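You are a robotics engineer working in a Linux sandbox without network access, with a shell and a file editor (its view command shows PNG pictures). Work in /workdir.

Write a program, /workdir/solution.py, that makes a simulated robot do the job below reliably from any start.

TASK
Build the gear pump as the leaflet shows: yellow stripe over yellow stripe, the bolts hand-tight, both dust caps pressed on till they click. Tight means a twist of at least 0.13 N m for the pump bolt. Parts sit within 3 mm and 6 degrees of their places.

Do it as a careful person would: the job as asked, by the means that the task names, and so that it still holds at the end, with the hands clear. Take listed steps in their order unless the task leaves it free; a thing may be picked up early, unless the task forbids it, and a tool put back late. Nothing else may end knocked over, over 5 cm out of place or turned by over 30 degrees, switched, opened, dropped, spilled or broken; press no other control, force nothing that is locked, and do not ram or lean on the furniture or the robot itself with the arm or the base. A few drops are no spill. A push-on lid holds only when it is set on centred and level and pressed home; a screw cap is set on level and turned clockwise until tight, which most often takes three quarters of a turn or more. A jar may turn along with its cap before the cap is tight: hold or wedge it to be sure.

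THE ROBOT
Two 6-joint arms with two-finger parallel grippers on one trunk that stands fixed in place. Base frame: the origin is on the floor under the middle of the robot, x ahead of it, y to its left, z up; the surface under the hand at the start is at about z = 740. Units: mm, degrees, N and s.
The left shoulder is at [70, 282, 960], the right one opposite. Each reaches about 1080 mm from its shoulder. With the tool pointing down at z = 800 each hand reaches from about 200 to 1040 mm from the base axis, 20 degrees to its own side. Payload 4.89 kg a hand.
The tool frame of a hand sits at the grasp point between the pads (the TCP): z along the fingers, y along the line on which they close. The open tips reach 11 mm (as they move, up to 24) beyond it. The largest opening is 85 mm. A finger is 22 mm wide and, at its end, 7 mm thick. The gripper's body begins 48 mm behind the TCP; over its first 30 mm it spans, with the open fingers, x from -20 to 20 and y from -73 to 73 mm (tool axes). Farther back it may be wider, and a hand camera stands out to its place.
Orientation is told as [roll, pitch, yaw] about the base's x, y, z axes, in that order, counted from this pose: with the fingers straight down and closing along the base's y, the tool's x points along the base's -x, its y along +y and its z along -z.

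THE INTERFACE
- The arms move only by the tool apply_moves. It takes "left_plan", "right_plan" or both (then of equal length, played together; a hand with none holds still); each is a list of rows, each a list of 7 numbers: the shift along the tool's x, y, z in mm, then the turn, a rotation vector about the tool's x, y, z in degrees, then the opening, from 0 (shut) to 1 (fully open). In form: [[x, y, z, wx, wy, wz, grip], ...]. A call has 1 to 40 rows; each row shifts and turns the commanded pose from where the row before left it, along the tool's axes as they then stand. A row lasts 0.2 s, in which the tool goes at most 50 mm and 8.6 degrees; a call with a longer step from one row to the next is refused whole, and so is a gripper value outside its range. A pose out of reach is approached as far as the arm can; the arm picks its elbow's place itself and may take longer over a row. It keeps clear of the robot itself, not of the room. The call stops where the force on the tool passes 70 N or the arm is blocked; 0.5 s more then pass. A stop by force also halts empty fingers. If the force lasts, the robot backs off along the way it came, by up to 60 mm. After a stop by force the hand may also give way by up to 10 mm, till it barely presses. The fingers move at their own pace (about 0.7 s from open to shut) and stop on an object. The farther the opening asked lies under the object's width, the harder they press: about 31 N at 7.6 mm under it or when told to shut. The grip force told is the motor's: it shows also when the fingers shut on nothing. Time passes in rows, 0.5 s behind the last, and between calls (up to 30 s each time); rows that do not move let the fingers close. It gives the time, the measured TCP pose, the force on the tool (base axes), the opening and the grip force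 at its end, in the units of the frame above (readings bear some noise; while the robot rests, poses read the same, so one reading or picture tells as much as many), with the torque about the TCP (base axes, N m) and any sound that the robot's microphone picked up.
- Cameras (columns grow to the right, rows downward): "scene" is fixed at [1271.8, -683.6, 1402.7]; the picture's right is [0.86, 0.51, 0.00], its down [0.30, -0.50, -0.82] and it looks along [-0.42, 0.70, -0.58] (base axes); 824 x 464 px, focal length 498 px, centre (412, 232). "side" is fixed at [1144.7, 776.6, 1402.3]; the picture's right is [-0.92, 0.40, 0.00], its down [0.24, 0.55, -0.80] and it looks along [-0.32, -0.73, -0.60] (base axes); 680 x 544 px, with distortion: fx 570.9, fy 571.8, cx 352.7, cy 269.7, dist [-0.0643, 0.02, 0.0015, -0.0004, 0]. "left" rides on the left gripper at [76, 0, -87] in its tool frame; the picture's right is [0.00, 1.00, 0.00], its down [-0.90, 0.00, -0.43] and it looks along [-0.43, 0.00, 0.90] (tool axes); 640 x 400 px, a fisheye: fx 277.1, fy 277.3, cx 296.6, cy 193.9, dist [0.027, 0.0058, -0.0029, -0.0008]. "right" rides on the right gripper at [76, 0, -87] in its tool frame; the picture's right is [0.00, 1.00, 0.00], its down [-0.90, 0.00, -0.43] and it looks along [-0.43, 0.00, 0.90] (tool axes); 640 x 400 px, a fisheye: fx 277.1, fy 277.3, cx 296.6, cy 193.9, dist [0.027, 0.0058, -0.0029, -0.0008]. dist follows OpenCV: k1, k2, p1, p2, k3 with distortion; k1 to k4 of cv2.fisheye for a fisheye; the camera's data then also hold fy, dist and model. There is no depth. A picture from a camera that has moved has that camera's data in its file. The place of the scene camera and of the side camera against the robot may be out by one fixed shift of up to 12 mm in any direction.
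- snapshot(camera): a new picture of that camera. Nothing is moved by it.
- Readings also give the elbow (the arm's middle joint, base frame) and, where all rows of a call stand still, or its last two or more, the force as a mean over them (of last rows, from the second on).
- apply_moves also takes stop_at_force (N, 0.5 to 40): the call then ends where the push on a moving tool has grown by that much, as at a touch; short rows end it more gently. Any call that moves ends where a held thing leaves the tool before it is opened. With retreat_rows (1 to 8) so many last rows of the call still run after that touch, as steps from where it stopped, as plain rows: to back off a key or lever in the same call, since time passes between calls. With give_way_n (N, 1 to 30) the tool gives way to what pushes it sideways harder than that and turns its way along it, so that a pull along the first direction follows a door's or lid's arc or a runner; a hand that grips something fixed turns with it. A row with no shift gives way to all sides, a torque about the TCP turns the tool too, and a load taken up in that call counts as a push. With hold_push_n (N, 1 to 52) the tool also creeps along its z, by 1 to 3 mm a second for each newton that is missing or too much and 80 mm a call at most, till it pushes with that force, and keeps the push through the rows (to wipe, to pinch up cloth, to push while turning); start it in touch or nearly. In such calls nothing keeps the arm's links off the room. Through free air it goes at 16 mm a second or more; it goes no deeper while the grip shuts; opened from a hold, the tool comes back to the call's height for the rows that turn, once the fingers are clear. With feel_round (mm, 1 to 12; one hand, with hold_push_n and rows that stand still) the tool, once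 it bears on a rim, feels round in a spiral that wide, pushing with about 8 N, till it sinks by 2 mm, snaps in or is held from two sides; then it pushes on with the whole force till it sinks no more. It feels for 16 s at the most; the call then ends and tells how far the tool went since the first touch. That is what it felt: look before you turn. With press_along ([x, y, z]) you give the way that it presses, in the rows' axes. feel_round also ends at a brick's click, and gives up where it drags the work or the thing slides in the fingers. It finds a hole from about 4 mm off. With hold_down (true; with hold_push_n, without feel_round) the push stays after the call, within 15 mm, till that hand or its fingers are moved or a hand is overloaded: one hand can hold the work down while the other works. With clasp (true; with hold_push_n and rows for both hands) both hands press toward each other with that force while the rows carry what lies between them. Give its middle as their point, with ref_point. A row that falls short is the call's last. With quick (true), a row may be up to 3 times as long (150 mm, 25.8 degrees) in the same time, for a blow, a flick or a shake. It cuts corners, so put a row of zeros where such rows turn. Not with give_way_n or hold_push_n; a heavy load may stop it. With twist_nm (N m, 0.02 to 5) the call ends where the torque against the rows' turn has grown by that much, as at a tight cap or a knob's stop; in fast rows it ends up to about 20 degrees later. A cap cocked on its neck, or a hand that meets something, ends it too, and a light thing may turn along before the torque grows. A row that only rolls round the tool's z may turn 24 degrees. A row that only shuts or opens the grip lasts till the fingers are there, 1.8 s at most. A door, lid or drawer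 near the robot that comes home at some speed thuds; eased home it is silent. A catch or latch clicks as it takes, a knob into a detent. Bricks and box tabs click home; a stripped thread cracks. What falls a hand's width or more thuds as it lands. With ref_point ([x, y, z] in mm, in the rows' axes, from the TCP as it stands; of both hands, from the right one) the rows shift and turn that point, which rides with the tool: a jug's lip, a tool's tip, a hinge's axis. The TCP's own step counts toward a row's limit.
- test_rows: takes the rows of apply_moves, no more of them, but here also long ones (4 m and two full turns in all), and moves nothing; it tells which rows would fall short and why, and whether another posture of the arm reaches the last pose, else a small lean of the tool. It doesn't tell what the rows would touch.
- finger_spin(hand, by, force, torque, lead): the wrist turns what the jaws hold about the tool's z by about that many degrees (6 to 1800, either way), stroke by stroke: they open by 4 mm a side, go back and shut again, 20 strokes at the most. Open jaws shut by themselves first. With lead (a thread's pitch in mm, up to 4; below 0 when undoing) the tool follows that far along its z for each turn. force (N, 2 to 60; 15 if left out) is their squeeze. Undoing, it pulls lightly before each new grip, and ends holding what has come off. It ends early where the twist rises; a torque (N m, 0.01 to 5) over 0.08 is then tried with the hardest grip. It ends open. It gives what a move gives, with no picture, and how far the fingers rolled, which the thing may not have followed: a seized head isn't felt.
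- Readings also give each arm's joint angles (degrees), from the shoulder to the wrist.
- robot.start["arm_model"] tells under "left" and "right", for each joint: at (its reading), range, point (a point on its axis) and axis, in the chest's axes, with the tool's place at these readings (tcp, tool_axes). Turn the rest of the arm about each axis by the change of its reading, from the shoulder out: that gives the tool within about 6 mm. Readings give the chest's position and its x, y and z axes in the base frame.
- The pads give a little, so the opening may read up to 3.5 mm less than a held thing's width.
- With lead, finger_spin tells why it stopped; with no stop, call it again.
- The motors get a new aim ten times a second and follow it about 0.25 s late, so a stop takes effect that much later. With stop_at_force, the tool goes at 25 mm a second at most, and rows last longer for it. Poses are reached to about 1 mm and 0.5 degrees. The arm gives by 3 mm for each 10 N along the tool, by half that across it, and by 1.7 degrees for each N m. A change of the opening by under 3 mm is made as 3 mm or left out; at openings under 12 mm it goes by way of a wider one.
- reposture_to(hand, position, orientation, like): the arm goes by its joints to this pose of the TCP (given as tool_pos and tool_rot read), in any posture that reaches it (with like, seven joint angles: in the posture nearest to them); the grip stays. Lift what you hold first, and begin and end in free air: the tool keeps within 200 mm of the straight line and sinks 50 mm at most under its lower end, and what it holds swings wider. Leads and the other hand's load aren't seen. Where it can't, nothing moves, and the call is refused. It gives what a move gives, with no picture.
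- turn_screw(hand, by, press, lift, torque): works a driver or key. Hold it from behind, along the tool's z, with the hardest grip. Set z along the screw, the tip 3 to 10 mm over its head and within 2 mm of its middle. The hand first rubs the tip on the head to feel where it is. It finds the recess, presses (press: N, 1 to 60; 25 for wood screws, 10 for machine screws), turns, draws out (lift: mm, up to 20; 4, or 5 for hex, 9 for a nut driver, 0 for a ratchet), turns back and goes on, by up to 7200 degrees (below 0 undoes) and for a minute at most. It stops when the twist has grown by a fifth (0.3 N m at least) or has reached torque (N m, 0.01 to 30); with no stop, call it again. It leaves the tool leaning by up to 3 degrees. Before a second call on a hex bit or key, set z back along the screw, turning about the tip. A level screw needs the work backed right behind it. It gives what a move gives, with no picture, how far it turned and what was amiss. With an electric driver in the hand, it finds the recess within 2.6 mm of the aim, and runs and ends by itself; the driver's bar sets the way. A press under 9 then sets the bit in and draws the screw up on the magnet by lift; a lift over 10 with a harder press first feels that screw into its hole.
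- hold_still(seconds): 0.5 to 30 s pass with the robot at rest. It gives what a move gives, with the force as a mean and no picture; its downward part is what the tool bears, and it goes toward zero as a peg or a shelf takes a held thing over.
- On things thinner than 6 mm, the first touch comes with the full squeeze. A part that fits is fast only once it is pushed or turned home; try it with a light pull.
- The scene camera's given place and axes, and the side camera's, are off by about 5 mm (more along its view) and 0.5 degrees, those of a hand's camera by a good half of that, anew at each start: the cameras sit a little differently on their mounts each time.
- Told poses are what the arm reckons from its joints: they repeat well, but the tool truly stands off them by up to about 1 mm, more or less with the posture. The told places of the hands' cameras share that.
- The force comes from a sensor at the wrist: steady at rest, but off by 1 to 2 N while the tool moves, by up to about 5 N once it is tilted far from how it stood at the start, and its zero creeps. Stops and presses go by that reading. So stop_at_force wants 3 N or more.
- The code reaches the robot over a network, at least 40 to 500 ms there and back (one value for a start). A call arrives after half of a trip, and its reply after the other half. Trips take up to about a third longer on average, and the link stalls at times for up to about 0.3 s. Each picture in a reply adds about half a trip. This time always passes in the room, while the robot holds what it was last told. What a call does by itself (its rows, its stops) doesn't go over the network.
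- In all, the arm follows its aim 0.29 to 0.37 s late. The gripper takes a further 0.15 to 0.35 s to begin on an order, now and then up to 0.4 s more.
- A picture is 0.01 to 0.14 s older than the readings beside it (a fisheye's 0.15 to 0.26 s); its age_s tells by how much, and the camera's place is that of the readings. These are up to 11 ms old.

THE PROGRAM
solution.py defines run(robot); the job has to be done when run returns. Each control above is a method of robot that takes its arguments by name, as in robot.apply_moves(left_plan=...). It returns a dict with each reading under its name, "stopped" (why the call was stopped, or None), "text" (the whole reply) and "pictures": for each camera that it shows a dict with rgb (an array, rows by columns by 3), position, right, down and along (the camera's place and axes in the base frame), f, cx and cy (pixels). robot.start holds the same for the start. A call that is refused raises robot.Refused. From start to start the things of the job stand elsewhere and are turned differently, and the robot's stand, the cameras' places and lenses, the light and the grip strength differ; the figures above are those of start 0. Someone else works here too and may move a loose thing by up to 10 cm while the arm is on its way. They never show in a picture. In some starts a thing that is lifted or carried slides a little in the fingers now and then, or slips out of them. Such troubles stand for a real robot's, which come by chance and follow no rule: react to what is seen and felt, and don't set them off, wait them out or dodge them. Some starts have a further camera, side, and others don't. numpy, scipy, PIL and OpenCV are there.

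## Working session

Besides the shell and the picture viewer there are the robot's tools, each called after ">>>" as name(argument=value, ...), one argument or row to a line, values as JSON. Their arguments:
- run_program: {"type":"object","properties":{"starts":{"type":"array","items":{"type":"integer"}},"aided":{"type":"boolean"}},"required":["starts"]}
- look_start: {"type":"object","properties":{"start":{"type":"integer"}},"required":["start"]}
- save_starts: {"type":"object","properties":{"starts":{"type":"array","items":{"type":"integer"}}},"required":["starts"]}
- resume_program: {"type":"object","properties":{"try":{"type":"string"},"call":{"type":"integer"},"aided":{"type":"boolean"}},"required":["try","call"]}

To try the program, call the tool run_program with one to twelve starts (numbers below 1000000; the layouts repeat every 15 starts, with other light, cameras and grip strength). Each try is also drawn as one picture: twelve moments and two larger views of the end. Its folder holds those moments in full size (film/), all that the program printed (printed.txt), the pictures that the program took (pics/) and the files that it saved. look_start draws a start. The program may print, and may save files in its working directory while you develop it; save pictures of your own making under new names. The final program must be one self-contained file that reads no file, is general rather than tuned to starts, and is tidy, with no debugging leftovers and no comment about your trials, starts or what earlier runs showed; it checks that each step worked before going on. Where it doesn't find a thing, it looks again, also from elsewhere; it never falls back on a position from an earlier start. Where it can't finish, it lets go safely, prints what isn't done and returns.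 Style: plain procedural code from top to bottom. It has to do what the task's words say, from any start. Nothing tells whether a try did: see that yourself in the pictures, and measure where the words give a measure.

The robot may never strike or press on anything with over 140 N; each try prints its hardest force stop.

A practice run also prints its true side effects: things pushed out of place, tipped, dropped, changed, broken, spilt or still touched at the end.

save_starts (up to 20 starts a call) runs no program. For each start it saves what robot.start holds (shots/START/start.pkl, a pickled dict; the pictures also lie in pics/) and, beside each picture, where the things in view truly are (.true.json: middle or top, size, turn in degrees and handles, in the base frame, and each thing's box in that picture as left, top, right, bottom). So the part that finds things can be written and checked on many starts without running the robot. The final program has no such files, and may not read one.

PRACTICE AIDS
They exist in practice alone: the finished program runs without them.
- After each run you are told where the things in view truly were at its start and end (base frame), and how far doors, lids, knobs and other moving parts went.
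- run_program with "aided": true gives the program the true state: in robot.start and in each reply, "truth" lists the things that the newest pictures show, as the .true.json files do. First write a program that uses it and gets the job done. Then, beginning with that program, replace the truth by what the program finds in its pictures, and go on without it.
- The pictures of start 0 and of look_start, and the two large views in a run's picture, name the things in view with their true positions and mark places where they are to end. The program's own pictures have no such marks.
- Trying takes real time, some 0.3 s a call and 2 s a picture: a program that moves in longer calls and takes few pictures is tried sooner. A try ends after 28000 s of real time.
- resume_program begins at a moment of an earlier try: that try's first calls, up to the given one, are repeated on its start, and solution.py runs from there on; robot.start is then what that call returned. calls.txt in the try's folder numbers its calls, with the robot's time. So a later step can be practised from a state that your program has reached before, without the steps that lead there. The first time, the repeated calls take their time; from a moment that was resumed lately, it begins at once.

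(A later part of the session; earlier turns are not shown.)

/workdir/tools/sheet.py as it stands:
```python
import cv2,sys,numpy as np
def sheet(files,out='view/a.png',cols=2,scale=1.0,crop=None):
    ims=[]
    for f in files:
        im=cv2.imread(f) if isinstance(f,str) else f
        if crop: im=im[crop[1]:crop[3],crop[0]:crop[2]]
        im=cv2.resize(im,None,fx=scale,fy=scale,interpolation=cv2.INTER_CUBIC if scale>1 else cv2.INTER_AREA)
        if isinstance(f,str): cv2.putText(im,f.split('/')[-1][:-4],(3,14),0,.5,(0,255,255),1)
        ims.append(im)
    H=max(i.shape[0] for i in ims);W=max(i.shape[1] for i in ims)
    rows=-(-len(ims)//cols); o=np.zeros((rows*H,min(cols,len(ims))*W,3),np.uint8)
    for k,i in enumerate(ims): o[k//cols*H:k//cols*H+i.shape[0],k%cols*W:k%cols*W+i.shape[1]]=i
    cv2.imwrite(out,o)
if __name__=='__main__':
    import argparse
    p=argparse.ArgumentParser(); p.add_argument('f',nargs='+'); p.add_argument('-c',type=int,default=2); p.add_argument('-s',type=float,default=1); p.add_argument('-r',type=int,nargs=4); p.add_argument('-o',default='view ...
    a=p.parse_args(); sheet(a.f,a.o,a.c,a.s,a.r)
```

```bash
cd /workdir && cat src/70_run.py tools/devhooks.py build.py; ls runs | tail -30
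```

```text
# ---------------------------------------------------------------- the job

PATIENCE = 6


def recover():
    """Brings the working hand back to a known state, empty and in free air. A held part is put back."""
    hand, held = world["busy"], world["held"]
    if hand is None:
        return
    world["aim"][hand] = tool_pose(hand)
    if held and holds(hand, held["grip"]["width"]):
        draw_back(hand, max(held["mouth"] - (tool_pose(hand) @ held["pose"])[2, 3], 0))
        return set_down(hand, held["from"], 60 + BENCH - held["from"][2, 3] if held["thing"]["floor"] > BENCH + 20 else 0)
    world["held"] = None
    if held:
        under = (tool_pose(hand) @ held["pose"] - held["from"])[:3, 3] * (1, 1, 0)
        held["thing"]["pose"] = shifted(held["from"], under)
    draw_back(hand)
    if held:
        search_near(held["thing"])


def attempt(action, *arguments):
    """Gives the action's result, or False after a trouble, from which it recovers."""
    try:
        return action(*arguments)
    except (Trouble, world["robot"].Refused) as trouble:
        world["troubles"].append(str(trouble))
        print("Trouble:", trouble)
        log_trouble()  # DEV
    for _ in range(3):
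        try:
            recover()
            return False
        except (Trouble, world["robot"].Refused) as trouble:
            print("Trouble:", trouble)
            log_trouble()  # DEV
    raise Trouble("the hand could not be freed")


def move_part(thing, step):
    """One move toward getting this part into the pump or, with no step, to a handier place. Gives whether it is in."""
    moved, plan = plan_move(thing, step)
    if not plan:
        search_near(thing)
        raise Trouble("no grip on the " + thing["kind"])
    log("  plan", moved["kind"], middle_of(moved), moved["way"], plan["move"].__name__, plan["hand"], "tilt %.0f" % np.degrees(np.arccos(-plan["tool"][2, 2])), "cost %.1f" % plan["cost"], plan.get("way", ""), plan["shift"] if "shift" in plan else plan["to"][:3, 3])  # DEV
    try:
        plan["move"](moved, plan)
    except Trouble:
        world["failed"].append(plan["tool"])
        raise
    return thing["fitted"]


def place_part(step):
    if not loose(step[0]):
        search_everywhere(step[0])
    if not loose(step[0]):
        raise Trouble("no " + step[0] + " is to be seen")
    thing = min(loose(step[0]), key=lambda thing: least_cost(pick_options(thing)))
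    return move_part(thing, step) and thing


def finish_part(step, thing):
    """Checks a placed part by touch, and tightens or presses it. One that is not there is searched for."""
    kind = step[0]
    hand, tool, over = touch_top(step)
    sunk = BOLT_TRAVEL if kind == "bolt" else 0
    pressed = kind in CAPS and abs(over) < 4 and press_home(hand, tool)
    draw_back(hand, 4)
    if over < -sunk - 3:
        thing.update(fitted=False, floor=BENCH)
        search_near(thing)
        return False
    if kind in CAPS:
        return pressed
    if over > 2.2:
        raise Trouble("the " + kind + " stands too high")
    if kind == "bolt":
        tight = tighten(step)
        hand, tool, over = touch_top(step)
        draw_back(hand, 4)
        thing["pose"] = raised(seat_pose(hand, step), over)
        if not tight or over > 1.5 - sunk:
            return False
    if kind in ("cover", "bolt"):
        follow_cover(named("cover")[0])
    return True


def do_step(step):
    """Places and finishes a part, in as many moves as it takes, till one trouble keeps coming back."""
    world["sounds"], world["troubles"], thing = "", [], None
    for _ in range(28):
        if not (thing and thing["fitted"]):
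            thing = attempt(place_part, step)
        if thing and attempt(finish_part, step, thing):
            return
        if any(world["troubles"].count(trouble) >= PATIENCE for trouble in world["troubles"]):
            break
    raise Trouble("too many attempts at the " + step[0])


def check_the_map():
    """Looks more closely at the parts that showed only faintly, and for those that did not show."""
    for thing in loose(*COUNTS):
        if thing["floor"] == BENCH and thing["score"] < 0.24:
            attempt(search_near, thing)
    for kind, count in COUNTS.items():
        for _ in range(count - len(named(kind))):
            attempt(search_everywhere, kind)


def fetch_early():
    """Moves to handier places the parts that the growing pump would put out of reach."""
    for turn in range(12):
        awkward = [thing for thing in loose(*COUNTS) if thing["floor"] == BENCH and gets_out_of_reach(thing)]
        if not awkward:
            return
        attempt(move_part, awkward[turn % len(awkward)], None)


def build():
    learn_the_bench()
    check_the_map()
    fetch_early()
    while world["steps"]:
        do_step(world["steps"][0])
        world["steps"].pop(0)


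def run(robot):
    robot = watch(robot)  # DEV
    world.update({"robot": robot, "reply": robot.start, "sounds": "", "busy": None, "held": None, "things": [], "pump": {},
                  "ruled out": [], "searches": 0, "troubles": [], "failed": [], "cover shift": np.eye(4), "steps": list(STEPS), "mount": {hand: np.eye(4) for hand in SIDE}})
    world.update(aim={hand: tool_pose(hand) for hand in SIDE}, grip={hand: 85.0 for hand in SIDE})
    try:
        build()
    except (Trouble, robot.Refused) as trouble:
        print("Stopped:", trouble)
        log_trouble()  # DEV
    if world["busy"]:
        attempt(park, world["busy"])
    print("Not done: " + ", ".join(step[0] for step in world["steps"]) if world["steps"] else "The pump is built.")
    summary()  # DEV


# ---- development hooks
import os, sys, json, pickle, time, traceback
np.set_printoptions(precision=2, suppress=True, linewidth=200)
DEV = {"calls": 0, "last_move": 0, "log": None, "truth": [], "n": 0, "troubles": [], "pics": 0}
NAMES = {'bronze bushing': 'bushing', 'dowel pin': 'dowel', 'gear housing': 'housing', 'pump cover': 'cover', 'blue dust cap': 'blue cap', 'red dust cap': 'red cap', 'pump bolt': 'bolt'}


def log(*a):
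    if DEV["log"] is None:
        DEV["log"] = open("log.txt", "a")
    print("%4d %6.0f" % (DEV["calls"], world["reply"].get("t", 0)), *a, file=DEV["log"], flush=True)


class Watch:
    def __init__(self, robot):
        self.robot, self.start, self.Refused = robot, robot.start, robot.Refused

    def __getattr__(self, name):
        def call(**k):
            DEV["calls"] += 1
            r = getattr(self.robot, name)(**k)
            if name == "apply_moves":
                DEV["last_move"] = DEV["calls"]
            if name == "snapshot":
                DEV["pics"] += 1
            if r.get("truth"):
                DEV["truth"] = r["truth"]
            if r.get("heard") or (r.get("stopped") and not k.get("stop_at_force")) or (r.get("stopped") and "push" not in r["stopped"] and "force" not in r["stopped"]):
                log("   !!", name, "stopped:", r.get("stopped"), "heard:", r.get("heard"), r.get((world["busy"] or "left") + "_tool_pos") if "left the" in str(r.get("stopped")) else "")
            odd = {key: v for key, v in r.items() if "reach" in key or "short" in key or "leant" in key}
            if odd:
                log("   !!", odd)
            return r
        return call


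def watch(robot):
    return Watch(robot)


def true_near(thing):
    T = DEV["truth"]
    T = T.get("things", []) if isinstance(T, dict) else T
    T = [t for t in T if isinstance(t, dict) and NAMES.get(t.get("name"), t.get("name")) == thing["kind"] and "centre" in t]
    return "true " + str(min((np.array(t["centre"]) for t in T), key=lambda c: length(c - middle_of(thing)))) if T else ""


def log_true(thing, tool, pose):
    T = DEV["truth"]
    T = T.get("things", []) if isinstance(T, dict) else T
    T = [t for t in T if NAMES.get(t.get("name"), t.get("name")) == thing["kind"]]
    mid = carry(tool @ pose, thing["middle"])
    if T:
        t = min(T, key=lambda t: length(np.array(t["centre"]) - mid))
        off = np.array(t["centre"]) - mid
        log("   true in hand: world", off, "tool", off @ tool[:3, :3], "tilt", t["tilt"], "SLID" if 1.9 < length(off) < 40 else "")


def log_trouble():
    tb = traceback.extract_tb(sys.exc_info()[2])
    text = str(sys.exc_info()[1]) + " @ " + ">".join(f.name for f in tb[1:])
    DEV["troubles"].append((len(STEPS) - len(world["steps"]), text))
    log("  TROUBLE", text)


def log_map():
    for t in world["things"]:
        log("  map", t["kind"], middle_of(t), "%.0f" % yaw_of(t["pose"]), "%.2f" % t.get("score", 0))


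def keep_view(view, thing, pose, name):
    points = outline_of(thing, pose, eye_of(view), [])[0]
    if not len(points):
        return
    uv = project(view, carry(pose, points))
    c, h = (uv.min(0) + uv.max(0)) / 2, (uv.max(0) - uv.min(0)).max() / 2 + 12
    s = 200 / h
    M = np.array([[s, 0, -(c[0] - h) * s], [0, s, -(c[1] - h) * s]])
    im = cv2.warpAffine(np.ascontiguousarray(np.clip(view["rgb"] * (105, 125, 110), 0, 255).astype(np.uint8)[:, :, ::-1]), M, (400, 400), flags=cv2.INTER_CUBIC)
    for q in uv @ M[:, :2].T + M[:, 2]:
        cv2.circle(im, (int(round(q[0])), int(round(q[1]))), 1, (255, 0, 255), -1)
    cv2.imwrite("v%04d_%s_%s.jpg" % (DEV["calls"], name, thing["kind"].replace(" ", "")), im)


def state():
    return {k: v for k, v in world.items() if k not in ("robot", "reply")}


def checkpoint(n):
    if DEV["last_move"] != DEV["calls"]:
        play(world["busy"] or "left", [world["aim"][world["busy"] or "left"]])
    pickle.dump((state(), DEV["calls"]), open("w%02d.pkl" % n if n >= 0 else "wmap.pkl", "wb"))
    log("STEP", n, world["steps"][0][0], "cpu %.0f" % time.process_time())
    if n == DEV.get("stop"):
        raise Trouble("dev stop")


def resumed():
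    if os.path.exists("/workdir/dev.json"):
        DEV.update(json.load(open("/workdir/dev.json")))
    if world["reply"].get("t", 0) < 1:
        return False
    for path in DEV["resume"].split():
        saved, DEV["calls"] = pickle.load(open(path, "rb"))
        if all(gap(saved["aim"][h], tool_pose(h))[0] < 2.5 for h in SIDE):
            break
    log("resumed", path)
    DEV["skip early"] = "wmap" not in path
    DEV["last_move"] = DEV["calls"]
    world.update(saved)
    for t in named("leaflet"):
        t.setdefault("home", t["pose"][:3, 3])
    return True


def summary():
    log("END", len(world["steps"]), "left; pics", DEV["pics"], "cpu %.0f" % time.process_time())


_look = look


def look(hand):
    view = _look(hand)
    DEV["n"] += 1
    pickle.dump({"hand": hand, "tool": tool_pose(hand), "width": opening(hand), "state": state(), "truth": DEV["truth"]}, open("s%04d.pkl" % DEV["calls"], "wb"))
    return view


_learn_the_bench, _fetch_early, _do_step, _check_the_map = learn_the_bench, fetch_early, do_step, check_the_map


def learn_the_bench():
    if not resumed():
        _learn_the_bench()
        log_map()
        checkpoint(-1)


def check_the_map():
    if not DEV.get("skip early"):
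        _check_the_map()


def fetch_early():
    if not DEV.get("skip early"):
        _fetch_early()


def do_step(step):
    global PATIENCE
    checkpoint(len(STEPS) - len(world["steps"]))
    if not DEV.get("inject"):
        return _do_step(step)
    PATIENCE, DEV["armed"] = 2, RNG.uniform() < DEV["inject"].get(step[0], DEV["inject"]["all"])
    try:
        _do_step(step)
    except Trouble:
        log("  GAVE UP")
        if step[0] in PLATES or "gear" in step[0]:
            raise
        if loose(step[0]):
            lost = [t for t in loose(step[0]) if t.get("confirmed")]
            for t in lost[:1]:
                t["kind"] = "lost"


RNG = np.random.default_rng()
_play, _finish_part = play, finish_part


def play(hand, poses, **options):
    if DEV.get("armed") and world["held"] and sys._getframe(1).f_code.co_name == "travel":
        DEV["armed"] = False
        k, grip = int(RNG.integers(len(poses))), world["grip"][hand]
        if k > 36:
            _play(hand, poses[:k - 30])
            poses, k = poses[k - 30:], 30
        way = np.array([world["aim"][hand], *poses[:k + 3]])
        steps = inverse(way[:-1]) @ way[1:]
        grips = np.where(np.arange(len(steps)) < k, grip, world["held"]["grip"]["width"] + 12)
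        note(world["robot"].apply_moves(**{hand + "_plan": np.c_[steps[:, :3, 3], turn_of(steps), np.minimum(grips / 85, 1)].tolist()}))
        world["aim"][hand], world["grip"][hand] = tool_pose(hand), grips[-1]
        set_grip(hand, grips[-1] + 5)
        log("   INJECT", (tool_pose(hand) @ world["held"]["pose"])[:3, 3])
        set_grip(hand, grip)
        return False
    return _play(hand, poses, **options)


def finish_part(step, thing):
    if DEV.get("inject") and step[0] == "bolt":
        return True
    return _finish_part(step, thing)
"""python build.py [final]: concatenates src into solution.py"""
import glob, sys
text = "".join(open(f).read() for f in sorted(glob.glob("/workdir/src/[0-9]*.py")))
if "final" in sys.argv:
    text = "".join(line for line in text.splitlines(True) if not line.rstrip().endswith("# DEV"))
else:
    text += open("/workdir/tools/devhooks.py").read()
compile(text, "solution.py", "exec")
open("/workdir/solution.py", "w").write(text)
print(len(text.splitlines()), "lines")
027_start24
027_start26
027_start27
027_start29
028_start21
029_start16
030_start30
030_start31
030_start32
030_start33
030_start35
030_start36
030_start38
030_start39
030_start40
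030_start41
030_start43
030_start44
031_start45
031_start47
031_start48
031_start49
031_start50
031_start52
031_start53
031_start54
031_start55
031_start57
031_start58
031_start59
```

```bash
cd /workdir && echo '{}' > dev.json; cat tools/lg.sh; cat tools/drops.py; W=200 tools/lg.sh runs/031_start53 "guess|map " | head -70
```

```text
#!/bin/bash
# lg.sh RUNDIR [grep -v pattern]: compact log
grep -v -E "guess|  map |slip |fit gripped|joint 6 at its end${2:+|$2}" runs/$1/log.txt | sed -E 's/stopped in row [0-9]+ \((left|right) hand\): //; s/the force on the tool changed by as much.*/STOP/; s/; the commanded pose.{0,40}//; s/ +/ /g; s/\[ /[/g; s/ \]/]/g' | cut -c1-${W:-170}
import sys,glob,re,pickle,os
import numpy as np
NAMES={'bronze bushing':'bushing','dowel pin':'dowel','gear housing':'housing','pump cover':'cover','blue dust cap':'blue cap','red dust cap':'red cap','pump bolt':'bolt'}
def things(s):
    T=s.get('truth',[]); return T.get('things',[]) if isinstance(T,dict) else T
for d in sorted(sum([glob.glob('/workdir/runs/%s*'%a) for a in sys.argv[1:]],[])):
    if not os.path.exists(d+'/log.txt'): continue
    L=[l for l in open(d+'/log.txt') if 'guess' not in l]; kind=None; gripped=False
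    S=sorted(glob.glob(d+'/s[0-9]*.pkl'))
    for i,l in enumerate(L):
        m=re.search(r'plan (?:drag )?([a-z ]+) \[([^\]]*)\]',l)
        if m: kind=m.group(1); frm=np.array(m.group(2).split(),float); gripped=False
        if ' gripped' in l and 'fit' not in l: gripped=float(l.split('gripped')[1].split()[0])>3
        if ('left the tool' in l and gripped) or 'INJECT' in l:
            gripped=False
            n=int(l.split()[0]); at=re.findall(r'\[([^\]]*)\]',l); at=np.array(at[-1].replace(',',' ').split(),float) if at else None
            later=[f for f in S if int(f[-8:-4])>n][:3]; best=None
            for f in later:
                for t in things(pickle.load(open(f,'rb'))):
                    if NAMES.get(t['name'],t['name'])==kind and at is not None:
                        c=np.array(t['centre'])
                        if kind in('bushing','dowel','bolt') and c[2] in (800,842,815,834) and t['tilt']<5: continue
                        if best is None or np.linalg.norm(c[:2]-at[:2])<=np.linalg.norm(np.array(best['centre'][:2])-at[:2]): best=t
            nxt=next((j for j in range(i,len(L)) if 'STEP' in L[j] or 'END' in L[j]),len(L)-1)
            tr=[re.sub(r' @.*','',x.split('TROUBLE')[1]).strip() for x in L[i:nxt] if 'TROUBLE' in x][1:]
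            ok=('STEP' in L[nxt] or 'END 0' in L[nxt]) and not any('GAVE UP' in x for x in L[i:nxt])
            print(d[-11:].lstrip('/'),n,kind,'at',None if at is None else at.round().astype(int),'->',best and (np.array(best['centre']).astype(int),best['tilt']),'OK' if ok else 'FAIL','%ds'%(float(L[nxt].split()[1])-float(l.split()[1])),'; '.join(dict.fromkeys(tr))[:110])grep: runs/runs/031_start53/log.txt: No such file or directory
```

```bash
cd /workdir && W=200 tools/lg.sh 031_start53 | head -60; python tools/drops.py 031
```

```text
 73 134 calibrated right [0.61 -2.06 2.41] [-0.42 -0.23 0.06] [859.17 -99.4 739.36] 89.96808600380842 0.9561643835616438
 98 180 calibrated left [2.33 2.48 1.62] [-0.05 0.07 -0.25] [859.16 -99.94 738.76] 90.08140187919726 0.97016515716569
 98 180 stripe 0.0 -0.15277952497154826
 105 207 STEP -1 bushing cpu 27
 105 207 plan housing [1006.43 -70.74 751.] upright drag right tilt 25 cost 7.8 [-15. -25.98 0.]
 110 234 shove: moved 0.2 0.0 true [1008. -71. 751.]
 112 242 TROUBLE the fingertips missed the housing @ move_part>drag
 113 245 plan housing [1006.36 -70.91 751.] upright drag right tilt 25 cost 7.6 [-15. -25.98 0.]
 116 259 shove: moved 62.5 0.4 true [1068. -88. 751.]
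 135 306 TROUBLE no grip on the housing @ move_part
 155 358 TROUBLE no grip on the housing @ move_part
 175 404 TROUBLE no grip on the housing @ move_part
 195 450 TROUBLE no grip on the housing @ move_part
 215 496 TROUBLE no grip on the housing @ move_part
 235 542 TROUBLE no grip on the housing @ move_part
 255 589 TROUBLE no grip on the housing @ move_part
 275 635 TROUBLE no grip on the housing @ move_part
 295 681 TROUBLE no grip on the housing @ move_part
 315 728 TROUBLE no grip on the housing @ move_part
 316 731 STEP 0 bushing cpu 127
 316 731 plan bushing [603.43 -339. 750.] upright fit right tilt 10 cost 1.7 [859.16 -114.9 789.36]
 321 747 close in 55.0 upright [603.51 -337.92 750.] moved 1.1 0.0 true [604. -339. 750.]
 324 752 close in 22 upright [603.64 -337.97 750.] moved 1.0 0.0 true [604. -339. 750.]
 326 756 gripped 19.5 [-0.6 0.8 -0.2]
 331 764 INJECT [620.84 -254.45 794.09]
 332 766 TROUBLE the arm was stopped on its way @ place_part>move_part>fit>travel
 351 798 plan bushing [688.57 -203.93 750.] upright fit right tilt 0 cost 1.7 [859.16 -114.9 789.36]
 354 806 close in 55.0 upright [687.81 -203.2 750.] moved 1.1 0.0 true [689. -204. 750.]
 357 810 close in 22 upright [687.62 -202.8 750.] moved 1.5 0.0 true [689. -204. 750.]
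 359 815 gripped 20.1 [0.7 -0.5 0.3]
 365 824 in hand [-0.22 -0.03 -0.02 -0.02 -0.] 0.55 wide [-0.03 -0.89 -0. 0.89 0.09] 0.69 width 20.1
 365 824 true in hand: world [1.7 0.58 0.1] tool [-1.79 0.13 -0.09] tilt 0 
 368 829 felt left 7.1 force [0. -0.1 0.8] moment [0.08 0.02 0.02] off [-0.47 0.02] STOP
 369 829 !! apply_moves stopped: it sank and bears again, or is held from two sides
 369 832 feel_round [-0.67 -0.08 -0.08] {'stopped': 'it sank and bears again, or is held from two sidesthe right tool went since the first touch': [-0.6, -0.1, -7.3], 'stopped in row 2 (right hand)': 
 373 841 touch right over -0.0
 374 844 STEP 1 bushing cpu 137
 374 844 plan bushing [790.2 -153.53 750.] upright fit right tilt 10 cost 2.6 [859.18 -83.9 789.36]
 377 850 close in 55.0 upright [790.02 -153.14 750.] moved 0.4 0.0 true [791. -153. 750.]
 380 854 close in 22 upright [789.53 -153.23 750.] moved 0.7 0.0 true [791. -153. 750.]
 382 859 gripped 19.5 [0.7 0.1 0.6]
 388 868 in hand [-0.08 -0.01 -0.01 -0.05 -0.01] 0.73 wide [0.12 -0.34 -0.03 -3.17 -0.06] 0.94 width 19.5
 388 868 true in hand: world [0.57 -1.07 -0.19] tool [-1.09 0.58 0.] tilt 0 
 391 874 felt left -0.1 force [0.5 -0.3 -0.1] moment [-0.03 -0.11 -0.02] off [0.32 0.16] None
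 395 883 touch right over 0.3
 396 885 STEP 2 dowel cpu 141
 396 885 plan dowel [748.12 -240.35 799.] upright fit right tilt 10 cost 1.4 [859.15 -145.4 789.36]
 399 894 close in 55.0 upright [749.36 -240.42 799.] moved 1.2 0.0 true [750. -241. 799.]
 402 899 close in 22 upright [749.25 -240.48 799.] moved 1.1 0.0 true [750. -241. 799.]
 404 903 gripped 8.1 [1.3 -0.5 0.]
 409 916 INJECT [858.92 -180.59 786.76]
 410 917 TROUBLE the arm was stopped on its way @ place_part>move_part>fit>travel
 429 950 plan dowel [855.56 -192.86 765.] upright fit right tilt 10 cost 0.9 [859.15 -145.4 789.36]
 433 965 close in 55.0 upright [855.52 -192.68 765.] moved 0.2 0.0 true [857. -193. 765.]
 436 969 close in 22 upright [855.52 -192.68 765.] moved 0.2 0.0 true [857. -193. 765.]
 438 974 gripped 7.5 [1.4 -0.6 0.6]
 442 978 !! apply_moves stopped: the held thing left the tool6.0, -182.9, 832.7]
 442 980 TROUBLE the arm was stopped on its way @ place_part>move_part>fit>travel
 461 1012 GAVE UP
 462 1014 STEP 3 dowel cpu 149
031_start45 119 bushing at [835 -28 827] -> (array([ 977, -185,  750]), 0) OK 106s 
031_start45 192 bushing at [840  13 824] -> (array([ 733, -108,  750]), 90) OK 78s 
031_start45 271 dowel at [880  13 824] -> (array([1008,  -46,  744]), 90) OK 204s 
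031_start45 423 drive gear at [860 -15 823] -> (array([860, -15, 804]), 0) FAIL 773s the arm was blocked; no free way for the arm; no drive gear is to be seen; too many attempts at the drive gear
031_start47 134 bushing at [835 -53 860] -> (array([831,   9, 750]), 90) OK 98s 
031_start47 212 dowel at [896  31 782] -> (array([883,  32, 744]), 90) OK 91s 
031_start47 267 dowel at [ 840 -147  815] -> None FAIL 474s no dowel is to be seen
031_start47 517 wear plate at [840 -99 853] -> (array([ 840, -100,  806]), 0) FAIL 302s no wear plate is to be seen; too many attempts at the wear plate
031_start48 169 bushing at [691 -16 764] -> (array([682, -48, 750]), 0) OK 83s 
031_start48 226 bushing at [825  10 798] -> (array([819,  -8, 750]), 0) OK 90s 
031_start48 283 dowel at [861  54 815] -> (array([750, -81, 799]), 0) FAIL 550s the dowel does not go in; the fingers missed the dowel; something is in the fingers' way
031_start48 577 wear plate at [830 -46 825] -> (array([832, -73, 744]), 0) OK 161s 
031_start48 661 idler gear at [860 115 824] -> (array([985, 429, 758]), 90) OK 312s 
031_start48 823 drive gear at [876  45 824] -> (array([884,  18, 798]), 0) FAIL 101s the arm was stopped on its way; too many attempts at the drive gear
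031_start48 855 drive gear at [881  34 930] -> (array([912, -40, 758]), 90) FAIL 43s too many attempts at the drive gear
031_start49 119 bushing at [740 226 752] -> (array([747, 247, 750]), 90) OK 149s 
031_start49 208 bushing at [864 311 776] -> (array([911, 386, 750]), 180) OK 74s 
031_start49 263 dowel at [866  64 820] -> (array([850,  83, 752]), 90) OK 87s 
031_start49 320 dowel at [769  92 764] -> (array([779, 102, 744]), 90) FAIL 450s the dowel has left the fingers; no place to look from
031_start49 360 dowel at [832 -68 843] -> (array([1067,    2,  744]), 90) FAIL 378s no place to look from
031_start49 576 wear plate at [732 136 796] -> (array([730, 156, 744]), 0) OK 83s 
031_start49 632 idler gear at [942  89 805] -> (array([930,  61, 758]), 90) OK 121s 
031_start49 702 drive gear at [763 108 862] -> (array([762, 133, 756]), 78) FAIL 573s the drive gear does not go in; too many attempts at the drive gear
031_start49 703 drive gear at [762 103 752] -> (array([762, 133, 756]), 78) FAIL 569s the drive gear does not go in; too many attempts at the drive gear
031_start50 150 bushing at [772 110 805] -> (array([752,  74, 750]), 90) FAIL 78s the arm was stopped on its way
031_start50 182 bushing at [776 137 816] -> (array([761, 149, 750]), 0) FAIL 31s 
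031_start50 215 bushing at [837  83 817] -> (array([819,  82, 812]), 0) OK 112s 
031_start50 289 dowel at [840 146 814] -> (array([845, 126, 806]), 90) FAIL 372s no grip on the dowel; the dowel has left the fingers; something is in the fingers' way
031_start50 445 dowel at [843 173 838] -> (array([838, 149, 806]), 90) FAIL 82s something is in the fingers' way
031_start50 612 dowel at [895  60 815] -> (array([902,  53, 744]), 90) OK 425s the fingers missed the dowel
031_start50 864 wear plate at [864 236 791] -> (array([880, 246, 744]), 0) OK 181s 
031_start50 967 idler gear at [821 189 812] -> (array([846, 236, 758]), 90) OK 71s 
031_start50 1074 bushing at [1002  144  760] -> (array([1006,  141,  750]), 0) OK 74s 
031_start50 1205 bushing at [825   3 779] -> (array([818,  -8, 750]), 180) OK 78s 
031_start50 1265 cover at [1011 -149  804] -> (array([1012, -171,  761]), 0) FAIL 105s the arm was stopped on its way; too many attempts at the cover
031_start50 1298 cover at [952 -15 833] -> (array([980, -89, 761]), 0) FAIL 42s too many attempts at the cover
031_start52 120 bushing at [ 719 -134  752] -> (array([ 697, -155,  750]), 0) OK 88s 
031_start52 175 bushing at [ 828 -113  820] -> (array([ 863, -234,  750]), 0) OK 125s 
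031_start52 248 dowel at [ 853 -156  824] -> (array([ 836, -174,  773]), 0) OK 101s 
031_start52 312 dowel at [ 765 -121  758] -> (array([ 722, -132,  744]), 90) OK 143s 
031_start52 388 wear plate at [ 863 -105  855] -> (array([ 934, -248,  755]), 159) FAIL 190s the fingers missed the wear plate; too many attempts at the wear plate
031_start53 331 bushing at [ 621 -254  794] -> (array([ 697, -270,  750]), 0) OK 80s 
031_start53 409 dowel at [ 859 -181  787] -> (array([ 857, -193,  765]), 0) FAIL 98s the arm was stopped on its way
031_start53 442 dowel at [ 856 -183  833] -> (array([ 858, -190,  765]), 0) FAIL 36s 
031_start53 475 dowel at [ 721 -219  812] -> (array([ 737, -228,  804]), 90) FAIL 631s no free way for the arm; no grip on the dowel; the arm was stopped on its way
031_start54 120 bushing at [713 -35 788] -> (array([676, -46, 750]), 90) OK 74s 
031_start54 175 bushing at [929 -21 812] -> (array([925, -59, 750]), 0) OK 80s 
031_start54 232 dowel at [789 -91 811] -> (array([ 750, -131,  799]), 0) OK 74s 
031_start54 374 drive gear at [857  32 823] -> (array([1092,  105,  756]), 78) FAIL 277s no place to look from; too many attempts at the drive gear
031_start55 144 bushing at [695 123 752] -> (array([657, 151, 750]), 0) OK 69s 
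031_start55 199 dowel at [852 189 769] -> (array([829, 241, 744]), 90) OK 70s 
031_start55 254 dowel at [754 331 758] -> (array([762, 309, 744]), 90) OK 80s 
031_start55 355 drive gear at [777 146 776] -> (array([762, 166, 790]), 0) OK 80s 
031_start55 439 bushing at [847 217 758] -> (array([850, 251, 750]), 0) OK 70s 
031_start55 495 bushing at [902  84 840] -> (array([980,  41, 750]), 90) OK 133s 
031_start55 572 cover at [841 101 868] -> (array([839, 102, 854]), 0) FAIL 244s no cover is to be seen; too many attempts at the cover
031_start57 119 bushing at [ 911 -190  752] -> (array([ 905, -227,  750]), 0) OK 70s 
031_start57 174 bushing at [899 -23 824] -> (array([926, -53, 750]), 0) OK 78s 
031_start57 230 dowel at [ 824 -131  753] -> (array([ 841, -141,  744]), 90) OK 79s 
031_start57 286 dowel at [958 -60 767] -> (array([933, -73, 744]), 90) OK 330s no grip on the dowel; the fingers missed the dowel
031_start57 460 wear plate at [917 -60 851] -> (array([927, -77, 749]), 10) OK 207s the fingers missed the wear plate
031_start57 595 drive gear at [840 -28 824] -> (array([761, -41, 756]), 78) FAIL 895s the fingers missed the drive gear; the drive gear does not go in; too many attempts at the drive gear
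031_start58 146 bushing at [834 115 822] -> (array([745, 116, 750]), 90) OK 75s 
031_start58 202 bushing at [804  99 825] -> (array([745, 116, 750]), 90) OK 94s 
031_start58 258 dowel at [843 161 824] -> (array([881, 244, 744]), 90) OK 118s the fingers missed the dowel
031_start58 342 dowel at [829 224 756] -> (array([843, 243, 744]), 90) OK 76s 
031_start58 397 wear plate at [782 370 788] -> (array([825, 389, 753]), 17) FAIL 133s the fingers missed the wear plate; too many attempts at the wear plate
031_start58 398 wear plate at [781 351 764] -> (array([825, 389, 753]), 17) FAIL 129s the fingers missed the wear plate; too many attempts at the wear plate
031_start59 200 bushing at [869 -96 835] -> (array([ 873, -110,  750]), 0) OK 78s 
031_start59 201 bushing at [871 -94 801] -> (array([ 873, -110,  750]), 0) OK 74s 
031_start59 256 bushing at [861   7 821] -> (array([877, -31, 812]), 91) OK 116s 
031_start59 351 dowel at [ 798 -166  810] -> (array([ 855, -170,  744]), 90) OK 278s 
031_start59 484 wear plate at [ 946 -162  753] -> (array([ 931, -203,  744]), 0) FAIL 295s the wear plate does not go in; the arm was stopped on its way; too many attempts at the wear plate
031_start59 600 wear plate at [ 903 -104  873] -> (array([ 905, -125,  749]), 5) FAIL 42s too many attempts at the wear plate
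```

```bash
cd /workdir && cat tools/why.py tools/dev.py; ls runs/031_start53 | head -30; ls runs/031_start53/film; grep -n "map " runs/031_start53/log.txt | head -40
```

```text
import sys; sys.path.insert(0,'/workdir/tools')
from dev import *
def why(thing,top=14,spared=()):
    grips=grips_for(thing['kind'],thing['way']); poses=same_poses(thing['kind'],thing['way'],thing['pose'])
    tools=(poses[:,None]@np.array([g['tool'] for g in grips])); rows=[]
    for hand in SIDE:
        things=obstacles(hand,thing,*spared); names=['bench']+[t['kind'] for t in things]
        for gi,g in enumerate(grips):
            J=joints_for(hand,tools[:,gi]); ok=within_ranges(J)
            if not ok.any(): continue
            worst=np.full(ok.sum(),99.); who=np.zeros(ok.sum(),int); st=np.zeros(ok.sum(),int)
            for k,c in enumerate([lambda t:t,lambda t:t@frame((0,0,-55)),lambda t:t@frame((0,0,-20)),lambda t:raised(t,8)]):
                j=joints_for(hand,c(tools[ok,gi])); bad=~within_ranges(j)
                r=room_at(hand,np.nan_to_num(j),hand_balls(g['open']),things); r[0]=np.where(r[0]>0.4,40,r[0]); m=np.where(bad,-98,r.min(0))
                u=m<worst; worst[u]=m[u]; who[u]=r.argmin(0)[u]; st[u]=k
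            i=worst.argmax(); T=tools[ok,gi][i]
            rows.append((worst[i],hand,names[who[i]],st[i],'z',T[:3,2],'x',T[:3,0],'w',g['width'],'cost %.1f'%g['cost'],J[ok][i].round()))
    rows.sort(key=lambda r:-r[0])
    print(thing['kind'],middle_of(thing),'axis',thing['pose'][:3,2],len(rows))
    for r in rows[:top]: print('  %.1f'%r[0],*r[1:])
def nearest(kind,xy): return min(loose(kind),key=lambda t:length(middle_of(t)[:2]-xy))
if __name__=='__main__':
    d=pickle.load(open(sys.argv[1],'rb')); world.update(d['state'] if isinstance(d,dict) else d[0])
    why(nearest(sys.argv[2],[float(a) for a in sys.argv[3:5]]))
"""offline access to the program's parts"""
import glob, json, os, sys, pickle, time
import numpy as np, cv2
np.set_printoptions(precision=2,suppress=True,linewidth=150)
sys.path.insert(0,'/workdir/tools')
from sheet import sheet
for f in sorted(glob.glob('/workdir/src/[0-9]*.py')): exec(compile(open(f).read(),f,'exec'))
world.update(mount={'left':np.eye(4),'right':np.eye(4)},things=[],held=None,busy=None,sounds='',pump={});world['ruled out']=[];world['failed']=[]
def log(*a): print(*a)
def keep_view(*a): pass
NOM=np.eye(4); NOM[:3]=np.array([[0,1,0],[-.9030,0,-.4297],[-.4297,0,.9030],[76.2,0,-86.9]]).T
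def loadview(path,width=85):
    c=json.load(open(path.replace('.png','.json'))); c['rgb']=cv2.imread(path)[:,:,::-1].copy()
    T=np.eye(4); T[:3]=np.array([c[k] for k in ('right','down','along','position')]).T
    v=make_view('left' if 'left' in path else 'right',c,T@np.linalg.inv(NOM),width); v['raw']=c['rgb']; v['path']=path
    return v
def overlay(view,items,scale=5,size=None,px=200):
    uv=np.vstack([project(view,carry(p,o[:,:3])) for p,o in items]); c=(uv.min(0)+uv.max(0))/2
    h=size or int((uv.max(0)-uv.min(0)).max()/2+8); scale=scale if size else px/h
    M=np.array([[scale,0,-(c[0]-h)*scale],[0,scale,-(c[1]-h)*scale]])
    im=cv2.warpAffine(np.ascontiguousarray(view['raw'][:,:,::-1]),M,(int(2*h*scale),int(2*h*scale)),flags=cv2.INTER_CUBIC)
    for q in uv@M[:,:2].T+M[:,2]: cv2.circle(im,(int(round(q[0])),int(round(q[1]))),1,(255,0,255),-1)
    return im
NAMES={'bronze bushing':'bushing','dowel pin':'dowel','gear housing':'housing','pump cover':'cover','blue dust cap':'blue cap','red dust cap':'red cap','pump bolt':'bolt'}
def truths(s):
    return [dict(t,name=NAMES.get(t['name'],t['name'])) for t in json.load(open(f'/workdir/shots/{s%15}/pics/000_scene.true.json'))['things']]
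calls.txt
film
film.png
log.txt
pics
printed.txt
s0003.pkl
s0006.pkl
s0009.pkl
s0012.pkl
s0015.pkl
s0018.pkl
s0021.pkl
s0024.pkl
s0028.pkl
s0031.pkl
s0034.pkl
s0037.pkl
s0040.pkl
s0043.pkl
s0046.pkl
s0049.pkl
s0052.pkl
s0055.pkl
s0058.pkl
s0061.pkl
s0064.pkl
s0067.pkl
s0070.pkl
s0073.pkl
00_0s.png
01_47s.png
02_98s.png
03_142s.png
04_239s.png
05_390s.png
06_618s.png
07_810s.png
08_1000s.png
09_1174s.png
10_1457s.png
11_1716s.png
4: 104    192   map leaflet foot [530. -88. 743.] 87 0.52
5: 104    192   map leaflet [545.66 -86.05 877.  ] 87 0.00
6: 104    192   map base [859.16 -99.94 769.76] 90 0.58
7: 104    192   map low rack [768.94 105.11 762.5 ] 90 0.66
8: 104    192   map tall rack [ 749.12 -314.35  770.  ] 90 0.64
9: 104    192   map wear plate [ 836.79 -389.19  753.  ] 90 0.75
10: 104    192   map housing [1006.43  -70.74  751.  ] 153 0.70
11: 104    192   map cover [804.82 302.08 761.  ] 132 0.46
12: 104    192   map plate stand [ 836.79 -389.19  744.25] 90 0.00
13: 104    192   map clutter [ 505.  -689.   864.5] 0 0.00
14: 104    192   map clutter [493.  458.  864.5] 0 0.00
15: 104    192   map idler gear [ 749.62 -330.35  813.  ] 0 0.45
16: 104    192   map dowel [ 748.12 -280.85  799.  ] 0 0.32
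17: 104    192   map dowel [ 748.12 -240.35  799.  ] 0 0.25
18: 104    192   map red cap [717.84 214.39 749.  ] 0 0.54
19: 104    192   map blue cap [877.99  49.05 749.  ] 0 0.54
20: 104    192   map bushing [ 790.2  -153.53  750.  ] 0 0.38
21: 104    192   map bushing [ 688.57 -203.93  750.  ] 0 0.38
22: 104    192   map bushing [ 603.43 -339.    750.  ] 0 0.34
23: 104    192   map bushing [1003.64 -158.04  750.  ] 0 0.32
24: 104    192   map bolt [704.25  30.02 747.78] -97 0.57
25: 104    192   map bolt [ 767.41 -100.97  747.78] 17 0.55
26: 104    192   map bolt [874.37 104.08 747.78] 171 0.47
27: 104    192   map bolt [971.78  29.53 747.78] -24 0.43
28: 104    192   map drive gear [ 892.98 -249.83  790.  ] 0 0.40
```

```bash
cd /workdir && sed -n 100,120p runs/031_start53/calls.txt | cut -c1-250; for s in 030_start38 027_start23; do W=200 tools/lg.sh $s | sed -n 4,14p; done; ls runs | grep -E "start(8|23|38|53)$"
```

```text
100 187.8 s hold_still
101 188.1 s snapshot
102 190.4 s apply_moves
103 191.7 s hold_still
104 191.9 s snapshot
105 207.0 s apply_moves
106 226.1 s apply_moves
107 231.6 s apply_moves
108 232.8 s apply_moves
109 234.0 s hold_still
110 234.3 s snapshot
111 238.9 s apply_moves
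112 242.1 s apply_moves
113 244.6 s apply_moves
114 257.9 s apply_moves
115 259.2 s hold_still
116 259.5 s snapshot
117 270.9 s apply_moves
118 272.2 s hold_still
119 272.5 s snapshot
120 277.2 s apply_moves
 106 187 STEP -1 bushing cpu 29
 106 187 plan drag housing [1008.09 -70.35 751.] right [-15. -25.98 0.] cost 7.8
 111 214 drag: moved 0.4 0.3 true [1008. -71. 751.]
 133 259 plan housing [993.85 -94.73 751.] right tilt 30 cost 6.5 upright [620. -450. 740.]
 136 272 close in 55.0 upright [994.02 -94.81 751.] moved 0.2 0.0 true [994. -95. 751.]
 139 276 close in 22 upright [994.11 -94.58 751.] moved 0.3 0.0 true [994. -95. 751.]
 141 280 gripped 20.8 [1.7 0. -0.4]
 148 299 felt left 0.7 force [0.2 0. 0.2] moment [0.05 -0.4 0.03] off [0.39 -0.52] STOP
 150 302 STEP 0 bushing cpu 62
 150 302 plan bushing [604.45 -338.59 750.] right tilt 10 cost 1.4 None [860.17 -114.64 789.94]
 153 318 close in 55.0 upright [604.76 -337.94 750.] moved 0.7 0.0 true [604. -339. 750.]
 105 192 STEP -1 bushing cpu 27
 105 192 plan drag housing [1007.49 -70.73 751.] right [-15. -25.98 0.] cost 7.8
 109 218 drag: moved 0.3 0.1 true [1008. -71. 751.]
 115 233 TROUBLE no grip on the housing @ move_part>plan_move
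 116 242 TROUBLE no grip on the housing @ move_part>plan_move
 117 251 TROUBLE no grip on the housing @ move_part>plan_move
 118 259 TROUBLE no grip on the housing @ move_part>plan_move
 119 268 TROUBLE no grip on the housing @ move_part>plan_move
 120 276 TROUBLE no grip on the housing @ move_part>plan_move
 121 284 TROUBLE no grip on the housing @ move_part>plan_move
 122 292 TROUBLE no grip on the housing @ move_part>plan_move
006_start8
017_start8
024_start8
027_start23
030_start38
031_start53
```

```bash
cd /workdir && python tools/drops.py 016 017 018 019 023 024 025 026 027 030; echo; grep -E "moved [0-9]{2,3}\.[0-9] " runs/0{17,24,27,30,31}*/log.txt | grep -v guess | cut -c1-170
```

```text
016_start0 307 bushing at None -> None FAIL 162s the arm was stopped on its way; too many attempts
016_start0 323 bushing at None -> None FAIL 130s too many attempts
017_start0 270 housing at None -> None OK 77s the hand is caught
017_start0 360 cover at None -> None OK 236s 
017_start0 612 bolt at None -> None FAIL 69s no grip on the bolt; too many attempts
017_start10 451 bolt at None -> None OK 222s 
017_start11 352 bushing at None -> None FAIL 2042s no bushing is to be seen; no place to look from; too many attempts
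017_start7 347 cover at None -> None FAIL 1496s no cover is to be seen; too many attempts
017_start8 528 bolt at None -> None FAIL 75s too many attempts
017_start9 517 bolt at None -> None FAIL 61s the hand is caught; too many attempts
027_start15 215 wear plate at [908 -78 870] -> (array([930, -79, 749]), 10) OK 141s 
027_start15 338 housing at [946  67 827] -> (array([955,  95, 759]), 8) OK 147s 
027_start15 534 bolt at [798 441 793] -> (array([852, 314, 747]), 85) OK 260s 
027_start21 611 red cap at [703  62 783] -> (array([696, 103, 749]), 0) OK 83s 
027_start27 185 dowel at [ 817 -155  828] -> (array([ 805, -166,  765]), 0) FAIL 1739s no dowel is to be seen; no free way for the arm; too many attempts
027_start29 473 bolt at [708 400 798] -> (array([691, 355, 747]), 85) OK 246s 
030_start30 252 drive gear at [742  46 868] -> (array([740,  53, 790]), 0) OK 77s 
030_start30 627 blue cap at [809  31 916] -> (array([845, 104, 751]), 89) FAIL 460s no grip on the blue cap; too many attempts
030_start32 373 cover at [1006 -316  841] -> (array([1024, -340,  761]), 0) OK 94s 
030_start38 622 bolt at [ 750 -135  798] -> None OK 224s 
030_start41 268 wear plate at [880 -45 885] -> (array([946, -85, 755]), 11) OK 96s 
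030_start41 431 bushing at [1021 -126  806] -> (array([1018,  -91,  750]), 90) FAIL 202s the fingers missed the bushing; too many attempts

runs/017_start0/log.txt: 275    588    close in 55.0 upright [970.89 184.49 751.  ] moved 23.7 0.6 true [971. 184. 751.]
runs/017_start13/log.txt: 103    210    close in 55.0 lying [896.99 127.74 750.39] moved 29.6 7.1 true [829. -50. 747.]
runs/017_start13/log.txt: 109    226    close in 22 lying [957.03 112.88 747.78] moved 62.6 6.0 true [829. -50. 747.]
runs/017_start8/log.txt: 411    965    close in 55.0 lying [976.1   28.35 747.78] moved 75.6 174.5 true [877. 104. 747.]
runs/027_start15/log.txt: 134    284    close in 22 upright [ 949.85 -374.22  750.  ] moved 92.8 0.0 true [ 951. -374.  750.]
runs/027_start16/log.txt: 163    389    close in 55.0 lying [989.6   37.18 747.78] moved 23.8 4.7 true [990.  37. 747.]
runs/027_start23/log.txt: 287    660    drag: moved 22.4 12.6 true [997. -75. 751.]
runs/030_start36/log.txt: 639   1872    close in 55.0 upside down [778.08  41.8  749.  ] moved 80.8 0.0 true [778.  41. 749.]
runs/030_start41/log.txt: 485   1101    drag: moved 14.9 84.7 true [1026.  -93.  750.]
runs/030_start41/log.txt: 488   1110    close in 55.0 lying [1021.86  -97.05  750.  ] moved 12.7 6.6 true [1026.  -93.  750.]
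runs/030_start41/log.txt: 491   1119    drag: moved 13.6 16.4 true [1026.  -93.  750.]
runs/030_start41/log.txt: 494   1128    close in 55.0 lying [1021.44  -96.73  750.  ] moved 13.7 10.3 true [1026.  -93.  750.]
runs/030_start41/log.txt: 500   1136    close in 22 lying [1023.22  -95.33  750.  ] moved 11.4 82.7 true [1026.  -93.  750.]
runs/030_start41/log.txt: 504   1146    drag: moved 24.0 82.0 true [1026.  -93.  750.]
runs/030_start41/log.txt: 507   1155    close in 55.0 lying [1021.9   -96.31  750.  ] moved 13.0 0.6 true [1026.  -93.  750.]
runs/030_start41/log.txt: 513   1164    close in 22 lying [1023.27  -95.51  750.  ] moved 11.8 82.8 true [1026.  -93.  750.]
runs/030_start41/log.txt: 517   1174    drag: moved 25.9 81.4 true [1026.  -93.  750.]
runs/030_start41/log.txt: 520   1182    close in 55.0 lying [1021.75  -97.4   750.  ] moved 13.6 8.1 true [1026.  -93.  750.]
runs/030_start41/log.txt: 523   1186    close in 55.0 lying [1022.89  -95.56  750.  ] moved 13.0 89.3 true [1026.  -93.  750.]
runs/030_start43/log.txt: 108    235    close in 55.0 lying [906.85 127.57 751.15] moved 58.8 178.1 true [829. -50. 747.]
runs/030_start43/log.txt: 420    946    close in 55.0 lying [619.1  263.03 747.78] moved 88.9 179.9 true [829. -50. 747.]
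runs/031_start50/log.txt: 374    682    close in 55.0 upright [823.5  184.21 765.  ] moved 38.8 0.0 true [814. 191. 750.]
runs/031_start50/log.txt: 383    700    close in 55.0 upright [863.45 185.58 771.  ] moved 48.6 0.0 true [814. 191. 750.]
runs/031_start50/log.txt: 386    710    close in 55.0 upright [873.66 164.82 771.  ] moved 23.1 0.0 true [858. 131. 806.]
runs/031_start50/log.txt: 389    714    close in 55.0 upright [877.52 116.97 771.  ] moved 48.0 0.0 true [858. 131. 806.]
runs/031_start50/log.txt: 427    785    close in 55.0 lying [812.39 190.91 746.67] moved 45.0 36.4 true [814. 191. 750.]
runs/031_start50/log.txt: 565   1031    close in 55.0 lying [939.98 179.23 747.78] moved 14.1 11.8 true [938. 181. 747.]
runs/031_start50/log.txt: 569   1047    close in 55.0 lying [937.76 125.87 744.  ] moved 10.2 0.6 true [936. 127. 744.]
runs/031_start50/log.txt: 887   1615    close in 55.0 lying [929.25 175.67 747.78] moved 30.5 24.3 true [926. 181. 748.]
runs/031_start53/log.txt: 116    259    shove: moved 62.5 0.4 true [1068.  -88.  751.]
runs/031_start53/log.txt: 673   1416    close in 55.0 upright [ 736.51 -203.29  765.  ] moved 76.3 0.0 true [ 737. -228.  804.]
runs/031_start53/log.txt: 682   1431    close in 22 upright [ 734.54 -210.23  765.  ] moved 13.7 0.0 true [ 737. -228.  804.]
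runs/031_start55/log.txt: 131    246    close in 55.0 upright [592.92 202.89 750.  ] moved 61.2 0.0 true [593. 204. 750.]
runs/031_start57/log.txt: 618   1212    close in 55.0 upright [741.61 -37.48 790.  ] moved 14.4 0.0 true [761. -41. 756.]
runs/031_start58/log.txt: 110    224    close in 55.0 lying [896.24 127.2  750.39] moved 27.1 7.3 true [829. -50. 747.]
runs/031_start58/log.txt: 116    249    close in 22 lying [909.83 126.38 751.15] moved 89.2 178.2 true [829. -50. 747.]
```

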